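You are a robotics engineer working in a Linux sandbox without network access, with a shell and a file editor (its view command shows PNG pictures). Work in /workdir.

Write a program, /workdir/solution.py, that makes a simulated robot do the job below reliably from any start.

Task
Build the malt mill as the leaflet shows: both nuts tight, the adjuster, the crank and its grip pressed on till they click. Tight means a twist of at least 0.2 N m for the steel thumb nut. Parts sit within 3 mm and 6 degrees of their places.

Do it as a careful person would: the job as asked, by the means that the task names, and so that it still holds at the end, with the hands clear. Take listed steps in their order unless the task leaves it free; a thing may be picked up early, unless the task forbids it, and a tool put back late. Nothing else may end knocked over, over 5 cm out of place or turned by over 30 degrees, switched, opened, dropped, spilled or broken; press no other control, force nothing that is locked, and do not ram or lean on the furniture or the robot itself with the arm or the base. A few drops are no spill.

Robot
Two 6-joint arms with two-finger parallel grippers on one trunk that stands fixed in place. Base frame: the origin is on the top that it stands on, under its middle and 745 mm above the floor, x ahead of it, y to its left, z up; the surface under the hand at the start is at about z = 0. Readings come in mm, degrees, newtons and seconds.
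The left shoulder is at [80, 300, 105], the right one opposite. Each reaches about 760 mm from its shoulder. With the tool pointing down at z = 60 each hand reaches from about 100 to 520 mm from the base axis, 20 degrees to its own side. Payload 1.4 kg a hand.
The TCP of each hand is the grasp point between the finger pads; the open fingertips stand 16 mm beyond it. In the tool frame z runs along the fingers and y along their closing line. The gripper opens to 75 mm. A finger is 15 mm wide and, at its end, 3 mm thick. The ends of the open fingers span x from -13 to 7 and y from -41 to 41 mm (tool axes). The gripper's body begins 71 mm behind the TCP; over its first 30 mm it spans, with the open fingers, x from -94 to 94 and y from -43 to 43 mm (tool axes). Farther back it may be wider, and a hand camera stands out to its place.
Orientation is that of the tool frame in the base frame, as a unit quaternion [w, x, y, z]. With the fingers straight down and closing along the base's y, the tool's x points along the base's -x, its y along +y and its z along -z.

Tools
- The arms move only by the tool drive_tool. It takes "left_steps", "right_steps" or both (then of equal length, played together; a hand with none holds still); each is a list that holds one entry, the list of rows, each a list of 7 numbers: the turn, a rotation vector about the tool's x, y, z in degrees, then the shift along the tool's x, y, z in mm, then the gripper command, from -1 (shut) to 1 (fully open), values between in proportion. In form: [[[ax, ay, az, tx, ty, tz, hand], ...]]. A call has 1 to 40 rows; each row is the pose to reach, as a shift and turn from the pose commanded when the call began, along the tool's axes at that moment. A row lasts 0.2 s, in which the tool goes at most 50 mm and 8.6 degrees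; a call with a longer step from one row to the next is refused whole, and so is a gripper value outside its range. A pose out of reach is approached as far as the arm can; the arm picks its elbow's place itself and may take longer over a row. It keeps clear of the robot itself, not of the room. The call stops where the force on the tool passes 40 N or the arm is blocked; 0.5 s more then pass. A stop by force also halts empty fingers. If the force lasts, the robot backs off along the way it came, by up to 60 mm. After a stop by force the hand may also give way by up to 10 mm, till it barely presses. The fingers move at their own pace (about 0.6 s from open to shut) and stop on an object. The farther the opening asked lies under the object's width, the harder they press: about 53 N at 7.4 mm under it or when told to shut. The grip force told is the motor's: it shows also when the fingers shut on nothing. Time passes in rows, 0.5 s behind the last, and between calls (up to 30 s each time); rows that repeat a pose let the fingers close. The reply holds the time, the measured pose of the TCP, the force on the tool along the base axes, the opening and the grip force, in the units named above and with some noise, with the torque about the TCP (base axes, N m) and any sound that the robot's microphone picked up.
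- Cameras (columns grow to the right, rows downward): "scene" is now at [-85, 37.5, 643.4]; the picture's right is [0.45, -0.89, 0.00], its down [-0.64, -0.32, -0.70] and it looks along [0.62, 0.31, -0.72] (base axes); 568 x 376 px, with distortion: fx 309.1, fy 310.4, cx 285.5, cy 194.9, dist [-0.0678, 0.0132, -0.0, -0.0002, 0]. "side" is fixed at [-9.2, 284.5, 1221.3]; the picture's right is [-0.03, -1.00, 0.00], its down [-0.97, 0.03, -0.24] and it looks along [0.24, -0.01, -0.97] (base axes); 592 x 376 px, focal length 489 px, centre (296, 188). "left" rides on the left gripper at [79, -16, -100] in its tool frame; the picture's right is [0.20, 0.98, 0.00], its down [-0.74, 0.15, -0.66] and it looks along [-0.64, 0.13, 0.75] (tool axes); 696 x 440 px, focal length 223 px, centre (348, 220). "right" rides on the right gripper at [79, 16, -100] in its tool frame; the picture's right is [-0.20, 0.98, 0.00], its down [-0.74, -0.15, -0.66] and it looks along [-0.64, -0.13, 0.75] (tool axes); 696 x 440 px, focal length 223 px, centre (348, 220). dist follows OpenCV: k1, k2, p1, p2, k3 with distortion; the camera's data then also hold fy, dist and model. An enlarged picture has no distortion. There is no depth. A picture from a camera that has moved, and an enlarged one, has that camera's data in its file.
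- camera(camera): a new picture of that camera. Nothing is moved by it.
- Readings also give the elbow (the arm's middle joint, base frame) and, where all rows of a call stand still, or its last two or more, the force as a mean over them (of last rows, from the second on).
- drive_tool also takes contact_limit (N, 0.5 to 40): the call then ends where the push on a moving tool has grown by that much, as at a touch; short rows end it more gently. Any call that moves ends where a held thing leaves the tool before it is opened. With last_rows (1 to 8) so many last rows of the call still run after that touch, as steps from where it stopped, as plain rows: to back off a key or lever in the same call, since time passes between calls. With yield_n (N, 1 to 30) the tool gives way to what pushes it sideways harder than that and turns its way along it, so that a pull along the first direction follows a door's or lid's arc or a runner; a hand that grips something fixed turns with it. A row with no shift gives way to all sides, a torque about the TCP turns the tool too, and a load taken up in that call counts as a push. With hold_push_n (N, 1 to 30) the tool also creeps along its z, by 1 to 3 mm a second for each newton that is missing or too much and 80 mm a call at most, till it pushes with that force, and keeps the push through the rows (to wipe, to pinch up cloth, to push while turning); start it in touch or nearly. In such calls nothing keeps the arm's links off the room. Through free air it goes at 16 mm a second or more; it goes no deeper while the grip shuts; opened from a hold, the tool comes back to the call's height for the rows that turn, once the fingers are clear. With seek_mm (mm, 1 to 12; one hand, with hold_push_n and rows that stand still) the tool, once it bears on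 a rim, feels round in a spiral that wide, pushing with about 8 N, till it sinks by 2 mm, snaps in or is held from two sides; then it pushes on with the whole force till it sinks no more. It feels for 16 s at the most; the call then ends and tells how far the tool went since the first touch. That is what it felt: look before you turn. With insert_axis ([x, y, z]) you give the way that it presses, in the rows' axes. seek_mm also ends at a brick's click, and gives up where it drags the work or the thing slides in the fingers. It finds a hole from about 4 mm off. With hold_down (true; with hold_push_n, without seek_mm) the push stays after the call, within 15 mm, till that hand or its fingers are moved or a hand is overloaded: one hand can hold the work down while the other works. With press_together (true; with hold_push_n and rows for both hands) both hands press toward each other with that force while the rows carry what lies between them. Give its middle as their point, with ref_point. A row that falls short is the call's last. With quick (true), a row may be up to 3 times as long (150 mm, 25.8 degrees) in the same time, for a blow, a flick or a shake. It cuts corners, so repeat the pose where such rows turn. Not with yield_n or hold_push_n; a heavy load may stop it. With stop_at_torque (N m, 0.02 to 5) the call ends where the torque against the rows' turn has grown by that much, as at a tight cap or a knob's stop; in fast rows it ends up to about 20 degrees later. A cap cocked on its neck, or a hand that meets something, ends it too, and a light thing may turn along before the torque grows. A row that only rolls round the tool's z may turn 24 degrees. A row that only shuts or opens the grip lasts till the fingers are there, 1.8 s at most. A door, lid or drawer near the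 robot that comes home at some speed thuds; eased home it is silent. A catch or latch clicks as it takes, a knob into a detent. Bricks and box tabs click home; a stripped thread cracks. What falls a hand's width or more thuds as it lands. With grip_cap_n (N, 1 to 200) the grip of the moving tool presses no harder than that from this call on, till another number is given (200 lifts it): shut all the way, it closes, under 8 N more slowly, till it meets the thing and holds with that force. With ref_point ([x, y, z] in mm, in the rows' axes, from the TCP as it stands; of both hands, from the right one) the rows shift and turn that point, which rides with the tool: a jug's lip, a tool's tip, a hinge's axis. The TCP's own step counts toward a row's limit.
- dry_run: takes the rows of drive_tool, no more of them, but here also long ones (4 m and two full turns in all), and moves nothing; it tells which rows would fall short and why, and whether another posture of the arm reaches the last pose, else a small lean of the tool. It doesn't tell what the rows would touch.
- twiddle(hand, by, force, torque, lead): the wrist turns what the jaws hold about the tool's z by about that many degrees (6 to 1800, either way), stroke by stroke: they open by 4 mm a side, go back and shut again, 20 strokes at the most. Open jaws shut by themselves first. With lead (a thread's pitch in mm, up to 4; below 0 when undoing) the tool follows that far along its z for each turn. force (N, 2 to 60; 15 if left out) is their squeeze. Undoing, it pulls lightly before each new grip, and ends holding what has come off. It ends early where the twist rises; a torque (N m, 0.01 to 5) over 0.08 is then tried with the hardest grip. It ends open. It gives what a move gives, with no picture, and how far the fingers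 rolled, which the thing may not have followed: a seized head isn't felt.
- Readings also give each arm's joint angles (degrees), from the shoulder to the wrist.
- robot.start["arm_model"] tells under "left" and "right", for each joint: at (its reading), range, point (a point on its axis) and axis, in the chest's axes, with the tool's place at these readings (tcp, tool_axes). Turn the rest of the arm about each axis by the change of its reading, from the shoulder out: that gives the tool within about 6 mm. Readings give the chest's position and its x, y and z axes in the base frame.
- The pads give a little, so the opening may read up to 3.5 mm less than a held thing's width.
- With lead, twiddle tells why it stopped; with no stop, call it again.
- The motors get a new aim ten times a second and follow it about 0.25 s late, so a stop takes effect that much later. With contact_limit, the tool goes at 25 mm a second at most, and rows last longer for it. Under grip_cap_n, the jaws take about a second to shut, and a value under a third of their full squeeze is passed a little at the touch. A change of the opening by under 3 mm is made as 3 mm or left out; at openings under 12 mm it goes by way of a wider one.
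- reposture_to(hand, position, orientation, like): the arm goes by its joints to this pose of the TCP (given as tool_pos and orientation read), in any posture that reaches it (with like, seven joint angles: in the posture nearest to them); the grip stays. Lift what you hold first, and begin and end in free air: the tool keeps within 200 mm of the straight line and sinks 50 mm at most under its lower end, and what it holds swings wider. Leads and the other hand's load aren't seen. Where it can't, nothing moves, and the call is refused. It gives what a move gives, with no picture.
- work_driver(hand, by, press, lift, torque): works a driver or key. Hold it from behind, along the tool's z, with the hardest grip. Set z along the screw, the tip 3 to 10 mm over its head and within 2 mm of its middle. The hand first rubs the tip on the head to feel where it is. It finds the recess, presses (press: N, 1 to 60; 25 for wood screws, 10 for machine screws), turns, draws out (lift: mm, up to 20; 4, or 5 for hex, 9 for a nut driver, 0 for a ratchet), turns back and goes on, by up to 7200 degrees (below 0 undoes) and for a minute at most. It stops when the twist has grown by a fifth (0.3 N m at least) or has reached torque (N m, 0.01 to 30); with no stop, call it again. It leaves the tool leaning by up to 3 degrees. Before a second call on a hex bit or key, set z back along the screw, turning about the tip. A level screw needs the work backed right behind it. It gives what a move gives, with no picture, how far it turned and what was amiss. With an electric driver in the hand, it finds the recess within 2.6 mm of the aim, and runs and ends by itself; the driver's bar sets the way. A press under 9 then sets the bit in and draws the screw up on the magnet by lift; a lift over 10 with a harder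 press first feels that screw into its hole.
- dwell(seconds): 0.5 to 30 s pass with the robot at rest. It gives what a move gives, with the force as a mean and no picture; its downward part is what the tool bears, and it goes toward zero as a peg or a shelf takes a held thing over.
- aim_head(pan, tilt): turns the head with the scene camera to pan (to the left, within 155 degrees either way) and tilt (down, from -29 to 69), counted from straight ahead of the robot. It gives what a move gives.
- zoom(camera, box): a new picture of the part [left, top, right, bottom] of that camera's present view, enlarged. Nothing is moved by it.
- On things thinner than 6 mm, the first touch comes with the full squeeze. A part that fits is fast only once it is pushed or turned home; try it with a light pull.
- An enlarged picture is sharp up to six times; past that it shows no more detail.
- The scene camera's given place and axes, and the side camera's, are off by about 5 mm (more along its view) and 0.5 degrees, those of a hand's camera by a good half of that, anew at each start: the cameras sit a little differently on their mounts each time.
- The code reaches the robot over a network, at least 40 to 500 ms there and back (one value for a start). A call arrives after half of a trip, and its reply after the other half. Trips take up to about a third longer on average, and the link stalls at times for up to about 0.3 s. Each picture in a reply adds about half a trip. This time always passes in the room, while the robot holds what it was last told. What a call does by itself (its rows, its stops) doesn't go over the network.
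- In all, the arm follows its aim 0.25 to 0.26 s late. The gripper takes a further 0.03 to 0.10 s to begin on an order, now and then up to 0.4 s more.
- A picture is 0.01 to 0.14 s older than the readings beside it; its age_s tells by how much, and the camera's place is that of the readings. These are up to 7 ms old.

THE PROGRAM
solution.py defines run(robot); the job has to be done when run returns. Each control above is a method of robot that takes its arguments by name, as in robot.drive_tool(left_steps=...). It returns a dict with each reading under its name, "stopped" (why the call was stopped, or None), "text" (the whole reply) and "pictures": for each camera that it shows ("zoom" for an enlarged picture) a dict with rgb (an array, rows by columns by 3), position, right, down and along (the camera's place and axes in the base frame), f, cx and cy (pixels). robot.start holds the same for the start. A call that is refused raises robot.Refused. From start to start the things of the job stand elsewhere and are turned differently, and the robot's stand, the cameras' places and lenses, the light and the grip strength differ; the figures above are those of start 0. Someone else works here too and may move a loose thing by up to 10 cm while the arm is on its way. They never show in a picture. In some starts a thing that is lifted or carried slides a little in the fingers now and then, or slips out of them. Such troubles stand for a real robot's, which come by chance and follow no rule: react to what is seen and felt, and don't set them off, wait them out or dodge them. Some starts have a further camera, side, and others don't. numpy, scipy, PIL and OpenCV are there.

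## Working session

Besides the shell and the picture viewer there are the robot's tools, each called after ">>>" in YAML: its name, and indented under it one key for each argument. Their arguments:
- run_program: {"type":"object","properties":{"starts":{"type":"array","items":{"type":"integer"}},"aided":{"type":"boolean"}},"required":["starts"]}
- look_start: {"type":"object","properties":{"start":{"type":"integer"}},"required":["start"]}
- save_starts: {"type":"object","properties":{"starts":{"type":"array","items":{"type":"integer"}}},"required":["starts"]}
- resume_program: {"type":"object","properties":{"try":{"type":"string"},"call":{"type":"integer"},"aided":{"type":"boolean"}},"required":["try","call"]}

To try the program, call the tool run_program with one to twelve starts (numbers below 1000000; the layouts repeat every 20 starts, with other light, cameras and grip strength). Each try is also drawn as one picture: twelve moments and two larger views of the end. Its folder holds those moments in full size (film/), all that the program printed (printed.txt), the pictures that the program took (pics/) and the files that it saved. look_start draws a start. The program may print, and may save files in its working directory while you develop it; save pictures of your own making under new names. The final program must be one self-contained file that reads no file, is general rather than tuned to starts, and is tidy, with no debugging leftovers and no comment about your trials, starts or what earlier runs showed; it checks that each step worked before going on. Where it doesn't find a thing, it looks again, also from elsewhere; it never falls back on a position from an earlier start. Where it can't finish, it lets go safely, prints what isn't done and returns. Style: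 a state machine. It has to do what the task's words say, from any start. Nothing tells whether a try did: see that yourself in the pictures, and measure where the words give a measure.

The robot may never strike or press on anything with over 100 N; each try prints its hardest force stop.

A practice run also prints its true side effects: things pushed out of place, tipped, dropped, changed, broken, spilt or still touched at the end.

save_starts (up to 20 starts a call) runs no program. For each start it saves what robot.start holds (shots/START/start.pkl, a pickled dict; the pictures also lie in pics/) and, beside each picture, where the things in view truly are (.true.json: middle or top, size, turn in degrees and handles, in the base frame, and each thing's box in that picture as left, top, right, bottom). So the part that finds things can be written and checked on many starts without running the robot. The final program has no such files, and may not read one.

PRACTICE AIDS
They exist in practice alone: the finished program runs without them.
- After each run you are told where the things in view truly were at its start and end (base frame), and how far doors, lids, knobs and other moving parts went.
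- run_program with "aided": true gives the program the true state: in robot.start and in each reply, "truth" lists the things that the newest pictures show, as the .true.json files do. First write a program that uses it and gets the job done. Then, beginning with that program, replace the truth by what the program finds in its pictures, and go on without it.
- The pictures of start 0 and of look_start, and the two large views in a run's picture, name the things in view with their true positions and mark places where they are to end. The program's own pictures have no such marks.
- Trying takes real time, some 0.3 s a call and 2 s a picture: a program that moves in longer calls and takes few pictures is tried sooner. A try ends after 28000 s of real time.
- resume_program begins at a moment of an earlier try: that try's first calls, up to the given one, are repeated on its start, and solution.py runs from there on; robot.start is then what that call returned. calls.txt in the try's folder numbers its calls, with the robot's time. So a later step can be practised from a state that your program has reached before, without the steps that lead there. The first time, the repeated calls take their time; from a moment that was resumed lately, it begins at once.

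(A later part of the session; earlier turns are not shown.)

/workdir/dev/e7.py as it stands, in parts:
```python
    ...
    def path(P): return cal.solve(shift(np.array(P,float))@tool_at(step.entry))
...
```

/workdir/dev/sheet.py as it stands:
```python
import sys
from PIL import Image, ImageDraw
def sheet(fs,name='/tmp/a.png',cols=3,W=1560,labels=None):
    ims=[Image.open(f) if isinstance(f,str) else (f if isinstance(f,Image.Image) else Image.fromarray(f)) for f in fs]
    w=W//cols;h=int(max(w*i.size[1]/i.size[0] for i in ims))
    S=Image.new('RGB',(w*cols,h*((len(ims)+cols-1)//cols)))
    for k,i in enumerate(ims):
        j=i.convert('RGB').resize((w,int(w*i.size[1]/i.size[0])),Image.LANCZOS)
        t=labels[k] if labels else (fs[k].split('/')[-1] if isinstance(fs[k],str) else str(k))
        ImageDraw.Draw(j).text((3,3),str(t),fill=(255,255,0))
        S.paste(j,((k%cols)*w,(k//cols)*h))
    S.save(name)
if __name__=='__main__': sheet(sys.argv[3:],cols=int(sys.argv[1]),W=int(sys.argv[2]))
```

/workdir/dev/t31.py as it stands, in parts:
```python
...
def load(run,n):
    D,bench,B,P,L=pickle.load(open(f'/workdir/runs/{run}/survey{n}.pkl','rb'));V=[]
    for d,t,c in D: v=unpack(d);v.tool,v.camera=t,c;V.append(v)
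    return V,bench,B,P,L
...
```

```bash
cd /workdir; cmp solution.py /tmp/clean_038.py && echo same; for s in 706 716; do ls runs/038_start$s/pics/*.png | wc -l; done; cd dev; python - <<'E'
import json,glob,numpy as np,os
out=[]
for s,p in ((706,(315,304,130)),(716,(316,303,41))):
    rows=[]
    fs=sorted(glob.glob(f'/workdir/runs/038_start{s}/pics/*_zoom.json'),key=lambda f:int(os.path.basename(f).split('_')[0]))
    if s==706: print(json.load(open(fs[-1])))
    for f in fs[-40:]:
        d=json.load(open(f));al=np.array(d.get('along',d.get('looks_along',[0,0,-1])))
        if al[2]>-.65: rows.append(f.replace('.json','.png'))
    out+=rows[::max(len(rows)//4,1)][:4]
print(out);os.system('python sheet.py 4 2000 '+' '.join(out))
E
```

```text
same
331
341
{'position': [102.1, 422.1, 360.2], 'right': [0.1403, 0.7874, 0.6002], 'down': [0.1839, -0.6164, 0.7657], 'along': [0.9729, 0.0029, -0.2313], 'f': 304.9, 'cx': 475.5, 'cy': 300.6, 'age_s': 0.037}
['/workdir/runs/038_start706/pics/1092_zoom.png', '/workdir/runs/038_start706/pics/1107_zoom.png', '/workdir/runs/038_start706/pics/1140_zoom.png', '/workdir/runs/038_start706/pics/1150_zoom.png', '/workdir/runs/038_start716/pics/1146_zoom.png', '/workdir/runs/038_start716/pics/1179_zoom.png', '/workdir/runs/038_start716/pics/1203_zoom.png', '/workdir/runs/038_start716/pics/1228_zoom.png']
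```

View /tmp/a.png

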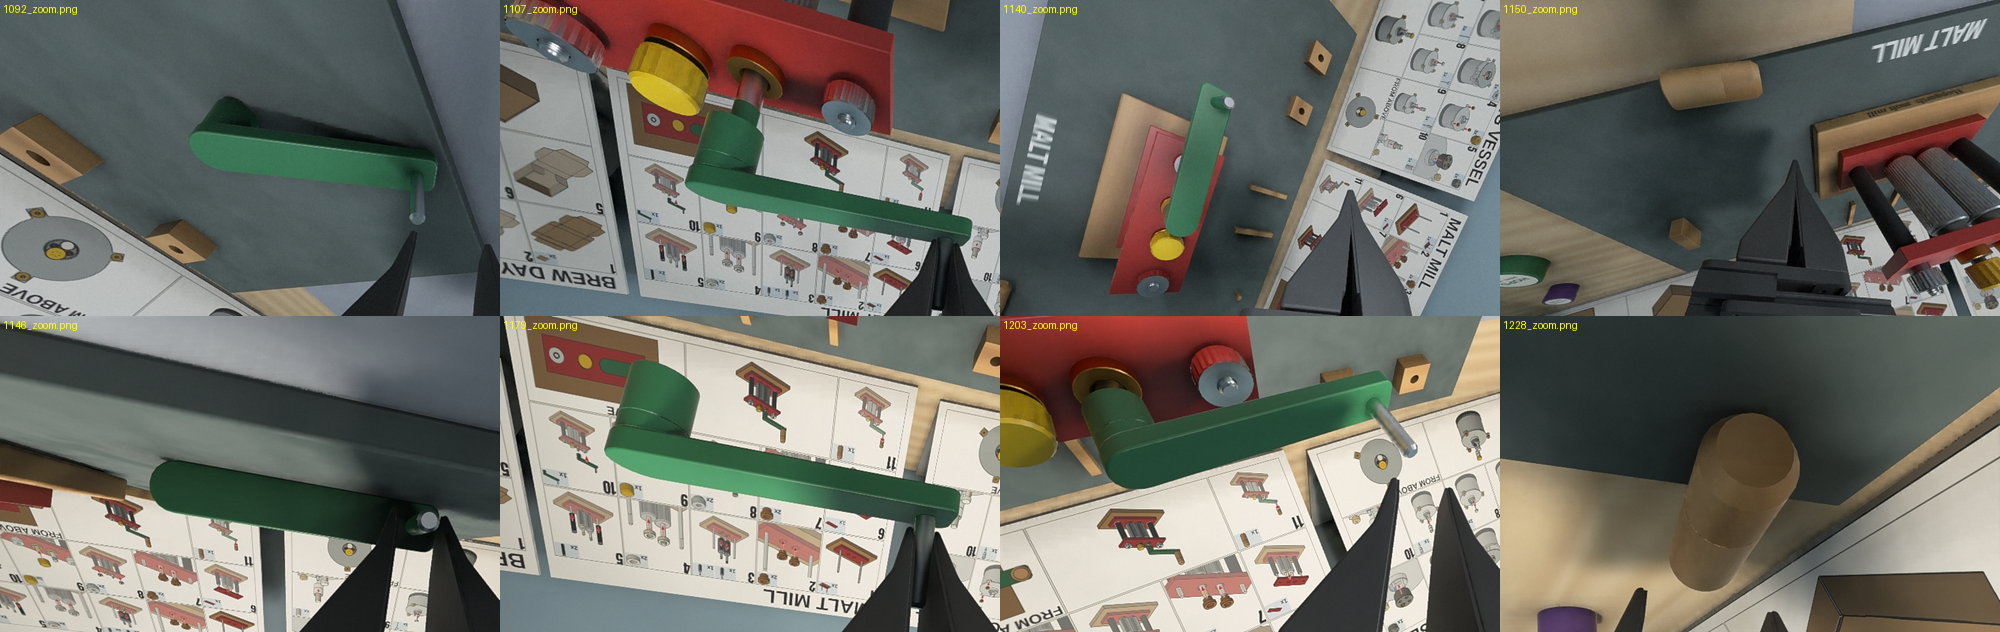

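```bash
cd /workdir/dev; python - <<'E'
import json,glob,numpy as np,os
out=[]
for s,p,lo,hi in ((706,(315,310,130),380,520),(716,(316,315,45),150,270)):
    rows=[]
    for f in sorted(glob.glob(f'/workdir/runs/038_start{s}/pics/*_zoom.json'),key=lambda f:int(os.path.basename(f).split('_')[0])):
        n=int(os.path.basename(f).split('_')[0]);d=json.load(open(f));v=np.array(p)-d['position'];z=v@d['along']
        u,w=d['cx']+d['f']*(v@d['right'])/z,d['cy']+d['f']*(v@d['down'])/z
        if lo<n<hi and z>0 and 120<u<580 and 80<w<360: rows.append(f.replace('.json','.png'))
    out+=[rows[i] for i in np.linspace(0,len(rows)-1,6).astype(int)]
os.system('python sheet.py 4 1900 '+' '.join(out))
E
```

```text
(no output)
```

View /tmp/a.png

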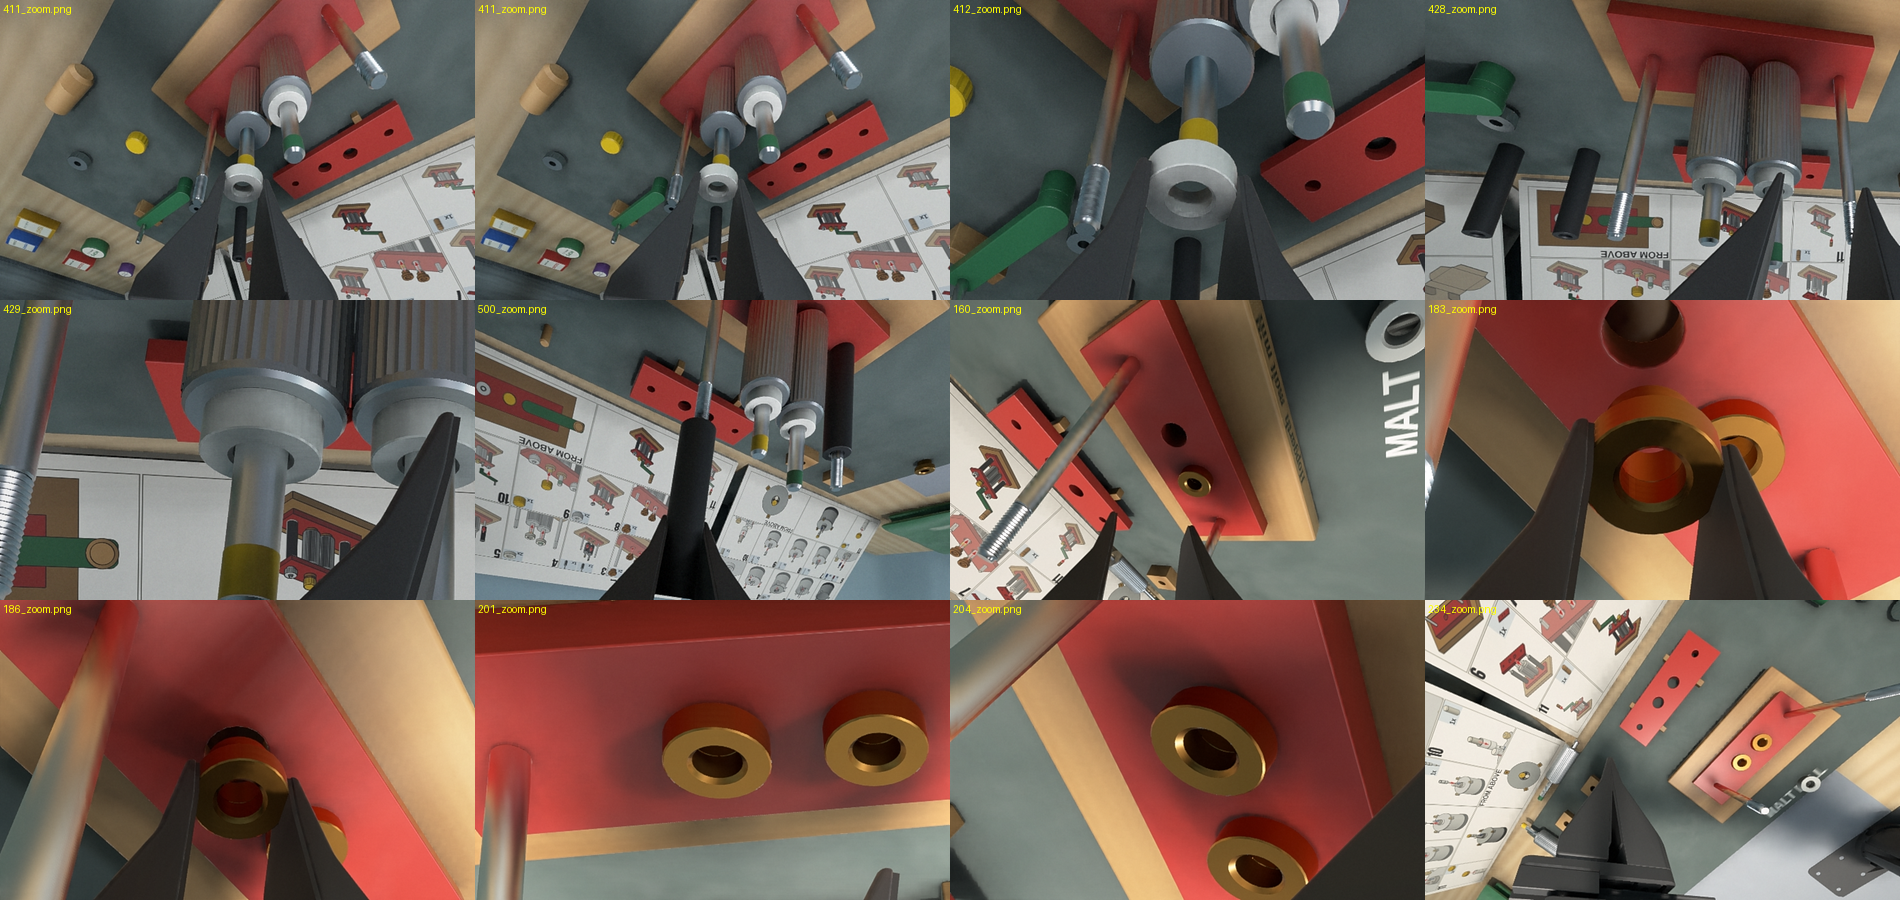

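```bash
cd /workdir; cmp solution.py /tmp/clean_038.py && echo same; wc -l solution.py; ls; free -g
```

```text
same
2732 solution.py
__pycache__
build
dev
go
pics
runs
shots
solution.py
src
start0
               total        used        free      shared  buff/cache   available
Mem:               3           0           3           0           0           3
Swap:              0           0           0
```

>>> run_program:
  starts: [802,803,812,817,800,809,811,813]

```text
start 802: the program ran to its end; ended at 2339 s after 1192 calls; force stops 0; side effects: none; picture: runs/039_start802/film.png
truly, at the start (base frame, mm): bronze bush middle [215.0, 726.0, 8.0], turned -75.0 degrees; bronze bush middle [302.0, 451.0, 20.0], turned -155.0 degrees; bronze bush middle [391.0, 505.0, 20.0], turned -126.0 degrees; bronze bush middle [298.0, 498.0, 20.0], turned 162.0 degrees; long drive roller middle [467.0, 640.0, 28.0], turned 93.0 degrees; short idler roller middle [444.0, 699.0, 66.0], turned -112.0 degrees; white thrust ring middle [229.0, 456.0, 17.0], turned -12.0 degrees; black spacer tube middle [470.0, 150.0, 59.0], turned -90.0 degrees; white thrust ring middle [301.0, 711.0, 5.0], turned -116.0 degrees; black spacer tube middle [470.0, 80.0, 59.0], turned -90.0 degrees; red end plate middle [460.0, 320.0, 27.0], turned -90.0 degrees; steel thumb nut middle [297.0, 129.0, 20.0], turned -64.0 degrees; steel thumb nut middle [334.0, 185.0, 20.0], turned -38.0 degrees; yellow gap adjuster middle [299.0, 43.0, 20.0], turned 152.0 degrees; green crank middle [399.0, 80.0, 23.0], turned -69.0 degrees; wooden crank grip middle [154.0, 11.0, 11.0], turned 167.0 degrees
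truly, at the end (base frame, mm): bronze bush middle [315.0, 304.0, 144.0], turned -123.0 degrees; bronze bush middle [315.0, 336.0, 41.0], turned 51.0 degrees; bronze bush middle [315.0, 337.0, 144.0], turned -158.0 degrees; bronze bush middle [315.0, 304.0, 41.0], turned -105.0 degrees; long drive roller middle [315.0, 337.0, 106.0], turned 39.0 degrees; short idler roller middle [315.0, 304.0, 100.0], turned -136.0 degrees; white thrust ring middle [315.0, 304.0, 130.0], turned -121.0 degrees; black spacer tube middle [315.0, 380.0, 88.0], turned -98.0 degrees; white thrust ring middle [315.0, 337.0, 130.0], turned -137.0 degrees; black spacer tube middle [315.0, 260.0, 88.0], turned -69.0 degrees; red end plate middle [315.0, 320.0, 140.0], turned -91.0 degrees; steel thumb nut middle [315.0, 380.0, 153.0], turned -178.0 degrees; steel thumb nut middle [315.0, 260.0, 153.0], turned -80.0 degrees; yellow gap adjuster middle [315.0, 304.0, 163.0], turned -168.0 degrees; green crank middle [315.0, 388.0, 194.0], turned -90.0 degrees; wooden crank grip middle [316.0, 438.0, 223.0], turned -179.0 degrees
step 13: stopped in row 6 (left hand): the held thing left the tool; the commanded pose is now the measured one
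step 15: stopped in row 16 (left hand): the held thing left the tool; the commanded pose is now the measured one
step 16: the grip is gone from its place
The mill is built.

start 803: the program ran to its end; ended at 2147 s after 1216 calls; force stops 0; side effects: none; picture: runs/039_start803/film.png
truly, at the start (base frame, mm): bronze bush middle [241.0, 516.0, 20.0], turned -69.0 degrees; bronze bush middle [332.0, 481.0, 20.0], turned -114.0 degrees; bronze bush middle [391.0, 474.0, 20.0], turned 29.0 degrees; bronze bush middle [390.0, 685.0, 20.0], turned 36.0 degrees; long drive roller middle [393.0, 425.0, 32.0], turned 141.0 degrees; short idler roller middle [478.0, 673.0, 28.0], turned 100.0 degrees; white thrust ring middle [343.0, 763.0, 5.0], turned -33.0 degrees; black spacer tube middle [470.0, 150.0, 59.0], turned -90.0 degrees; white thrust ring middle [213.0, 461.0, 17.0], turned 104.0 degrees; black spacer tube middle [470.0, 80.0, 59.0], turned -90.0 degrees; red end plate middle [460.0, 320.0, 27.0], turned -90.0 degrees; steel thumb nut middle [292.0, 182.0, 20.0], turned 106.0 degrees; steel thumb nut middle [294.0, 105.0, 20.0], turned 3.0 degrees; yellow gap adjuster middle [287.0, 50.0, 20.0], turned 76.0 degrees; green crank middle [380.0, 35.0, 46.0], turned -25.0 degrees; wooden crank grip middle [444.0, -36.0, 23.0], turned -120.0 degrees
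truly, at the end (base frame, mm): bronze bush middle [315.0, 303.0, 41.0], turned 22.0 degrees; bronze bush middle [314.0, 336.0, 41.0], turned -105.0 degrees; bronze bush middle [314.0, 337.0, 144.0], turned 22.0 degrees; bronze bush middle [315.0, 303.0, 144.0], turned -21.0 degrees; long drive roller middle [314.0, 337.0, 106.0], turned -111.0 degrees; short idler roller middle [315.0, 303.0, 100.0], turned 109.0 degrees; white thrust ring middle [315.0, 338.0, 130.0], turned -98.0 degrees; black spacer tube middle [315.0, 260.0, 88.0], turned -50.0 degrees; white thrust ring middle [315.0, 303.0, 130.0], turned 71.0 degrees; black spacer tube middle [315.0, 380.0, 88.0], turned -87.0 degrees; red end plate middle [314.0, 320.0, 140.0], turned -90.0 degrees; steel thumb nut middle [315.0, 260.0, 153.0], turned 76.0 degrees; steel thumb nut middle [314.0, 380.0, 153.0], turned -117.0 degrees; yellow gap adjuster middle [315.0, 303.0, 163.0], turned 109.0 degrees; green crank middle [315.0, 388.0, 194.0], turned -90.0 degrees; wooden crank grip middle [315.0, 439.0, 222.0], turned 148.0 degrees
step 5: the ring is not where it was
step 5: the ring is gone from its place
The mill is built.

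start 812: the program ran to its end; ended at 3004 s after 1348 calls; force stops 0; side effects: none; picture: runs/039_start812/film.png
truly, at the start (base frame, mm): bronze bush middle [359.0, 666.0, 20.0], turned -1.0 degrees; bronze bush middle [129.0, 335.0, 8.0], turned 2.0 degrees; bronze bush middle [189.0, 632.0, 20.0], turned -1.0 degrees; bronze bush middle [372.0, 446.0, 20.0], turned -122.0 degrees; long drive roller middle [458.0, 634.0, 28.0], turned 35.0 degrees; short idler roller middle [459.0, 579.0, 28.0], turned -146.0 degrees; white thrust ring middle [196.0, 572.0, 17.0], turned -31.0 degrees; black spacer tube middle [420.0, 150.0, 59.0], turned -90.0 degrees; white thrust ring middle [274.0, 727.0, 5.0], turned 49.0 degrees; black spacer tube middle [420.0, 80.0, 59.0], turned -90.0 degrees; red end plate middle [410.0, 320.0, 27.0], turned -90.0 degrees; steel thumb nut middle [257.0, 82.0, 20.0], turned -114.0 degrees; steel thumb nut middle [271.0, 32.0, 20.0], turned -25.0 degrees; yellow gap adjuster middle [283.0, 176.0, 20.0], turned 31.0 degrees; green crank middle [320.0, 80.0, 46.0], turned 90.0 degrees; wooden crank grip middle [86.0, 66.0, 11.0], turned -17.0 degrees
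truly, at the end (base frame, mm): bronze bush middle [265.0, 305.0, 41.0], turned -113.0 degrees; bronze bush middle [265.0, 304.0, 144.0], turned 65.0 degrees; bronze bush middle [265.0, 336.0, 41.0], turned 161.0 degrees; bronze bush middle [265.0, 338.0, 144.0], turned -113.0 degrees; long drive roller middle [265.0, 337.0, 107.0], turned 38.0 degrees; short idler roller middle [265.0, 305.0, 100.0], turned 173.0 degrees; white thrust ring middle [265.0, 338.0, 130.0], turned -31.0 degrees; black spacer tube middle [265.0, 260.0, 88.0], turned -80.0 degrees; white thrust ring middle [265.0, 305.0, 130.0], turned -25.0 degrees; black spacer tube middle [265.0, 380.0, 88.0], turned -103.0 degrees; red end plate middle [264.0, 320.0, 140.0], turned 90.0 degrees; steel thumb nut middle [265.0, 380.0, 153.0], turned 157.0 degrees; steel thumb nut middle [265.0, 260.0, 153.0], turned -84.0 degrees; yellow gap adjuster middle [265.0, 305.0, 163.0], turned 47.0 degrees; green crank middle [264.0, 389.0, 194.0], turned -89.0 degrees; wooden crank grip middle [264.0, 439.0, 222.0], turned 125.0 degrees
step 2: the bush is gone from its place
step 11: the bush is gone from its place
step 11: no way to grasp the bush
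step 11: the bush is gone from its place
step 11: no way to grasp the bush
step 11: stopped in row 19 (left hand): the held thing left the tool; the commanded pose is now the measured one
step 16: no way to grasp the grip
step 16: no way to grasp the grip
The mill is built.

start 817: the program ran to its end; ended at 2586 s after 1317 calls; force stops 0; side effects: none; picture: runs/039_start817/film.png
truly, at the start (base frame, mm): bronze bush middle [219.0, 302.0, 20.0], turned 38.0 degrees; bronze bush middle [227.0, 700.0, 9.0], turned -40.0 degrees; bronze bush middle [360.0, 667.0, 20.0], turned -43.0 degrees; bronze bush middle [301.0, 727.0, 8.0], turned 179.0 degrees; long drive roller middle [463.0, 411.0, 34.0], turned 2.0 degrees; short idler roller middle [471.0, 676.0, 28.0], turned 126.0 degrees; white thrust ring middle [359.0, 577.0, 17.0], turned 82.0 degrees; black spacer tube middle [470.0, 150.0, 59.0], turned -90.0 degrees; white thrust ring middle [282.0, 532.0, 17.0], turned -142.0 degrees; black spacer tube middle [470.0, 80.0, 59.0], turned -90.0 degrees; red end plate middle [460.0, 310.0, 27.0], turned -90.0 degrees; steel thumb nut middle [321.0, 157.0, 20.0], turned -79.0 degrees; steel thumb nut middle [429.0, 168.0, 20.0], turned 151.0 degrees; yellow gap adjuster middle [262.0, 48.0, 20.0], turned 59.0 degrees; green crank middle [372.0, 149.0, 23.0], turned 92.0 degrees; wooden crank grip middle [207.0, 150.0, 23.0], turned -40.0 degrees
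truly, at the end (base frame, mm): bronze bush middle [316.0, 304.0, 41.0], turned 66.0 degrees; bronze bush middle [316.0, 338.0, 144.0], turned 159.0 degrees; bronze bush middle [316.0, 336.0, 41.0], turned 118.0 degrees; bronze bush middle [316.0, 305.0, 144.0], turned -45.0 degrees; long drive roller middle [316.0, 337.0, 107.0], turned 135.0 degrees; short idler roller middle [316.0, 305.0, 100.0], turned 126.0 degrees; white thrust ring middle [316.0, 304.0, 130.0], turned -31.0 degrees; black spacer tube middle [315.0, 260.0, 88.0], turned -53.0 degrees; white thrust ring middle [316.0, 338.0, 130.0], turned 154.0 degrees; black spacer tube middle [316.0, 380.0, 88.0], turned -104.0 degrees; red end plate middle [316.0, 321.0, 140.0], turned -90.0 degrees; steel thumb nut middle [315.0, 380.0, 153.0], turned 171.0 degrees; steel thumb nut middle [315.0, 260.0, 153.0], turned -108.0 degrees; yellow gap adjuster middle [316.0, 305.0, 163.0], turned -129.0 degrees; green crank middle [317.0, 389.0, 194.0], turned -91.0 degrees; wooden crank grip middle [317.0, 439.0, 222.0], turned 133.0 degrees
step 11: stopped in row 26 (left hand): the held thing left the tool; the commanded pose is now the measured one
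The mill is built.

start 800: the program ran to its end; ended at 2426 s after 1213 calls; force stops 0; side effects: none; picture: runs/039_start800/film.png
truly, at the start (base frame, mm): bronze bush middle [223.0, 427.0, 20.0], turned -158.0 degrees; bronze bush middle [282.0, 721.0, 8.0], turned 109.0 degrees; bronze bush middle [157.0, 257.0, 8.0], turned -17.0 degrees; bronze bush middle [346.0, 723.0, 8.0], turned 170.0 degrees; long drive roller middle [510.0, 682.0, 28.0], turned 155.0 degrees; short idler roller middle [441.0, 705.0, 66.0], turned -70.0 degrees; white thrust ring middle [212.0, 591.0, 17.0], turned -49.0 degrees; black spacer tube middle [470.0, 150.0, 59.0], turned -90.0 degrees; white thrust ring middle [394.0, 576.0, 17.0], turned -33.0 degrees; black spacer tube middle [470.0, 80.0, 59.0], turned -90.0 degrees; red end plate middle [460.0, 320.0, 27.0], turned -90.0 degrees; steel thumb nut middle [315.0, 142.0, 20.0], turned -142.0 degrees; steel thumb nut middle [416.0, 3.0, 20.0], turned 116.0 degrees; yellow gap adjuster middle [280.0, 96.0, 20.0], turned -120.0 degrees; green crank middle [385.0, 152.0, 23.0], turned 121.0 degrees; wooden crank grip middle [210.0, 152.0, 23.0], turned -42.0 degrees
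truly, at the end (base frame, mm): bronze bush middle [316.0, 336.0, 144.0], turned 112.0 degrees; bronze bush middle [315.0, 303.0, 144.0], turned -72.0 degrees; bronze bush middle [316.0, 335.0, 41.0], turned -67.0 degrees; bronze bush middle [315.0, 303.0, 41.0], turned -122.0 degrees; long drive roller middle [316.0, 336.0, 106.0], turned 179.0 degrees; short idler roller middle [316.0, 303.0, 100.0], turned -84.0 degrees; white thrust ring middle [316.0, 303.0, 130.0], turned -91.0 degrees; black spacer tube middle [315.0, 259.0, 88.0], turned -54.0 degrees; white thrust ring middle [316.0, 336.0, 130.0], turned -76.0 degrees; black spacer tube middle [315.0, 379.0, 88.0], turned -105.0 degrees; red end plate middle [315.0, 319.0, 140.0], turned -90.0 degrees; steel thumb nut middle [315.0, 380.0, 153.0], turned 100.0 degrees; steel thumb nut middle [315.0, 260.0, 153.0], turned 91.0 degrees; yellow gap adjuster middle [316.0, 303.0, 163.0], turned -74.0 degrees; green crank middle [316.0, 388.0, 194.0], turned -90.0 degrees; wooden crank grip middle [316.0, 438.0, 222.0], turned 176.0 degrees
The mill is built.

start 809: the program ran to its end; ended at 2546 s after 1322 calls; force stops 0; side effects: none; picture: runs/039_start809/film.png
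truly, at the start (base frame, mm): bronze bush middle [339.0, 636.0, 20.0], turned -32.0 degrees; bronze bush middle [268.0, 458.0, 20.0], turned -150.0 degrees; bronze bush middle [418.0, 603.0, 20.0], turned -22.0 degrees; bronze bush middle [429.0, 497.0, 20.0], turned 64.0 degrees; long drive roller middle [509.0, 481.0, 28.0], turned 3.0 degrees; short idler roller middle [481.0, 639.0, 28.0], turned 60.0 degrees; black spacer tube middle [470.0, 150.0, 59.0], turned -90.0 degrees; white thrust ring middle [335.0, 471.0, 17.0], turned -2.0 degrees; black spacer tube middle [470.0, 80.0, 59.0], turned -90.0 degrees; red end plate middle [460.0, 320.0, 27.0], turned -90.0 degrees; steel thumb nut middle [279.0, 152.0, 20.0], turned 178.0 degrees; steel thumb nut middle [282.0, 99.0, 20.0], turned -22.0 degrees; yellow gap adjuster middle [444.0, 27.0, 20.0], turned 89.0 degrees; green crank middle [366.0, 155.0, 23.0], turned -141.0 degrees; wooden crank grip middle [485.0, -38.0, 24.0], turned -72.0 degrees; sugar drops carton middle [365.0, -270.0, 11.0], turned -86.0 degrees
truly, at the end (base frame, mm): bronze bush middle [314.0, 303.0, 144.0], turned -74.0 degrees; bronze bush middle [314.0, 303.0, 41.0], turned 112.0 degrees; bronze bush middle [314.0, 337.0, 144.0], turned -23.0 degrees; bronze bush middle [315.0, 337.0, 41.0], turned 20.0 degrees; long drive roller middle [314.0, 337.0, 106.0], turned 175.0 degrees; short idler roller middle [314.0, 303.0, 100.0], turned 118.0 degrees; black spacer tube middle [315.0, 260.0, 88.0], turned -64.0 degrees; white thrust ring middle [314.0, 337.0, 130.0], turned 8.0 degrees; black spacer tube middle [315.0, 380.0, 88.0], turned -95.0 degrees; red end plate middle [314.0, 319.0, 140.0], turned -90.0 degrees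; steel thumb nut middle [315.0, 260.0, 153.0], turned 159.0 degrees; steel thumb nut middle [315.0, 380.0, 153.0], turned -129.0 degrees; yellow gap adjuster middle [314.0, 303.0, 163.0], turned -110.0 degrees; green crank middle [315.0, 388.0, 194.0], turned -90.0 degrees; wooden crank grip middle [315.0, 438.0, 223.0], turned 152.0 degrees; sugar drops carton middle [365.0, -270.0, 11.0], turned -86.0 degrees
step 5: the ring is not where it was
step 5: the ring is gone from its place
The mill is built.

start 811: the program ran to its end; ended at 2822 s after 1388 calls; force stops 0; side effects: none; picture: runs/039_start811/film.png
truly, at the start (base frame, mm): bronze bush middle [250.0, 732.0, 8.0], turned -157.0 degrees; bronze bush middle [182.0, 707.0, 8.0], turned 98.0 degrees; bronze bush middle [345.0, 659.0, 20.0], turned 121.0 degrees; bronze bush middle [412.0, 470.0, 20.0], turned 10.0 degrees; long drive roller middle [438.0, 697.0, 72.0], turned 13.0 degrees; short idler roller middle [469.0, 455.0, 28.0], turned -80.0 degrees; white thrust ring middle [241.0, 526.0, 17.0], turned -14.0 degrees; black spacer tube middle [470.0, 150.0, 59.0], turned -90.0 degrees; white thrust ring middle [319.0, 522.0, 17.0], turned -8.0 degrees; black spacer tube middle [470.0, 80.0, 59.0], turned -90.0 degrees; red end plate middle [460.0, 320.0, 27.0], turned -90.0 degrees; steel thumb nut middle [362.0, 158.0, 20.0], turned -10.0 degrees; steel thumb nut middle [412.0, 3.0, 20.0], turned -17.0 degrees; yellow gap adjuster middle [300.0, 160.0, 20.0], turned -86.0 degrees; green crank middle [382.0, 79.0, 23.0], turned 12.0 degrees; wooden crank grip middle [180.0, -5.0, 17.0], turned -75.0 degrees
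truly, at the end (base frame, mm): bronze bush middle [316.0, 338.0, 144.0], turned -158.0 degrees; bronze bush middle [316.0, 304.0, 41.0], turned 172.0 degrees; bronze bush middle [316.0, 304.0, 144.0], turned -157.0 degrees; bronze bush middle [316.0, 336.0, 41.0], turned -125.0 degrees; long drive roller middle [316.0, 338.0, 107.0], turned 2.0 degrees; short idler roller middle [316.0, 304.0, 100.0], turned -138.0 degrees; white thrust ring middle [316.0, 305.0, 130.0], turned -29.0 degrees; black spacer tube middle [316.0, 380.0, 88.0], turned -107.0 degrees; white thrust ring middle [317.0, 338.0, 130.0], turned -62.0 degrees; black spacer tube middle [315.0, 260.0, 88.0], turned -48.0 degrees; red end plate middle [316.0, 321.0, 140.0], turned -91.0 degrees; steel thumb nut middle [315.0, 260.0, 153.0], turned 88.0 degrees; steel thumb nut middle [316.0, 380.0, 153.0], turned -118.0 degrees; yellow gap adjuster middle [316.0, 304.0, 163.0], turned -63.0 degrees; green crank middle [316.0, 389.0, 194.0], turned -90.0 degrees; wooden crank grip middle [316.0, 440.0, 222.0], turned -40.0 degrees
step 10: stopped in row 6 (left hand): the held thing left the tool; the commanded pose is now the measured one
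step 13: the nut does not go in
step 16: the grip is not where it was
The mill is built.

start 813: the program ran to its end; ended at 2207 s after 1173 calls; force stops 0; side effects: none; picture: runs/039_start813/film.png
truly, at the start (base frame, mm): bronze bush middle [187.0, 712.0, 8.0], turned -150.0 degrees; bronze bush middle [298.0, 471.0, 20.0], turned 97.0 degrees; bronze bush middle [230.0, 281.0, 20.0], turned -156.0 degrees; bronze bush middle [246.0, 678.0, 20.0], turned -101.0 degrees; long drive roller middle [446.0, 641.0, 30.0], turned -105.0 degrees; short idler roller middle [502.0, 658.0, 28.0], turned 61.0 degrees; white thrust ring middle [323.0, 676.0, 17.0], turned 35.0 degrees; black spacer tube middle [470.0, 150.0, 59.0], turned -90.0 degrees; white thrust ring middle [390.0, 715.0, 5.0], turned 151.0 degrees; black spacer tube middle [470.0, 80.0, 59.0], turned -90.0 degrees; red end plate middle [460.0, 320.0, 27.0], turned -90.0 degrees; steel thumb nut middle [416.0, 108.0, 20.0], turned 163.0 degrees; steel thumb nut middle [295.0, 122.0, 20.0], turned 104.0 degrees; yellow gap adjuster middle [422.0, 51.0, 20.0], turned 13.0 degrees; green crank middle [370.0, 80.0, 46.0], turned 90.0 degrees; wooden crank grip middle [208.0, 122.0, 23.0], turned -3.0 degrees
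truly, at the end (base frame, mm): bronze bush middle [315.0, 304.0, 144.0], turned 130.0 degrees; bronze bush middle [315.0, 303.0, 41.0], turned 17.0 degrees; bronze bush middle [315.0, 337.0, 41.0], turned -103.0 degrees; bronze bush middle [315.0, 338.0, 144.0], turned -158.0 degrees; long drive roller middle [315.0, 338.0, 106.0], turned 131.0 degrees; short idler roller middle [315.0, 303.0, 100.0], turned 71.0 degrees; white thrust ring middle [315.0, 338.0, 130.0], turned -31.0 degrees; black spacer tube middle [315.0, 381.0, 88.0], turned -94.0 degrees; white thrust ring middle [315.0, 304.0, 130.0], turned 6.0 degrees; black spacer tube middle [315.0, 260.0, 88.0], turned -43.0 degrees; red end plate middle [314.0, 320.0, 140.0], turned -90.0 degrees; steel thumb nut middle [314.0, 260.0, 153.0], turned -91.0 degrees; steel thumb nut middle [315.0, 380.0, 153.0], turned -19.0 degrees; yellow gap adjuster middle [315.0, 303.0, 163.0], turned 172.0 degrees; green crank middle [315.0, 389.0, 194.0], turned -90.0 degrees; wooden crank grip middle [314.0, 439.0, 223.0], turned 177.0 degrees
step 15: the crank is not where it was
The mill is built.
```

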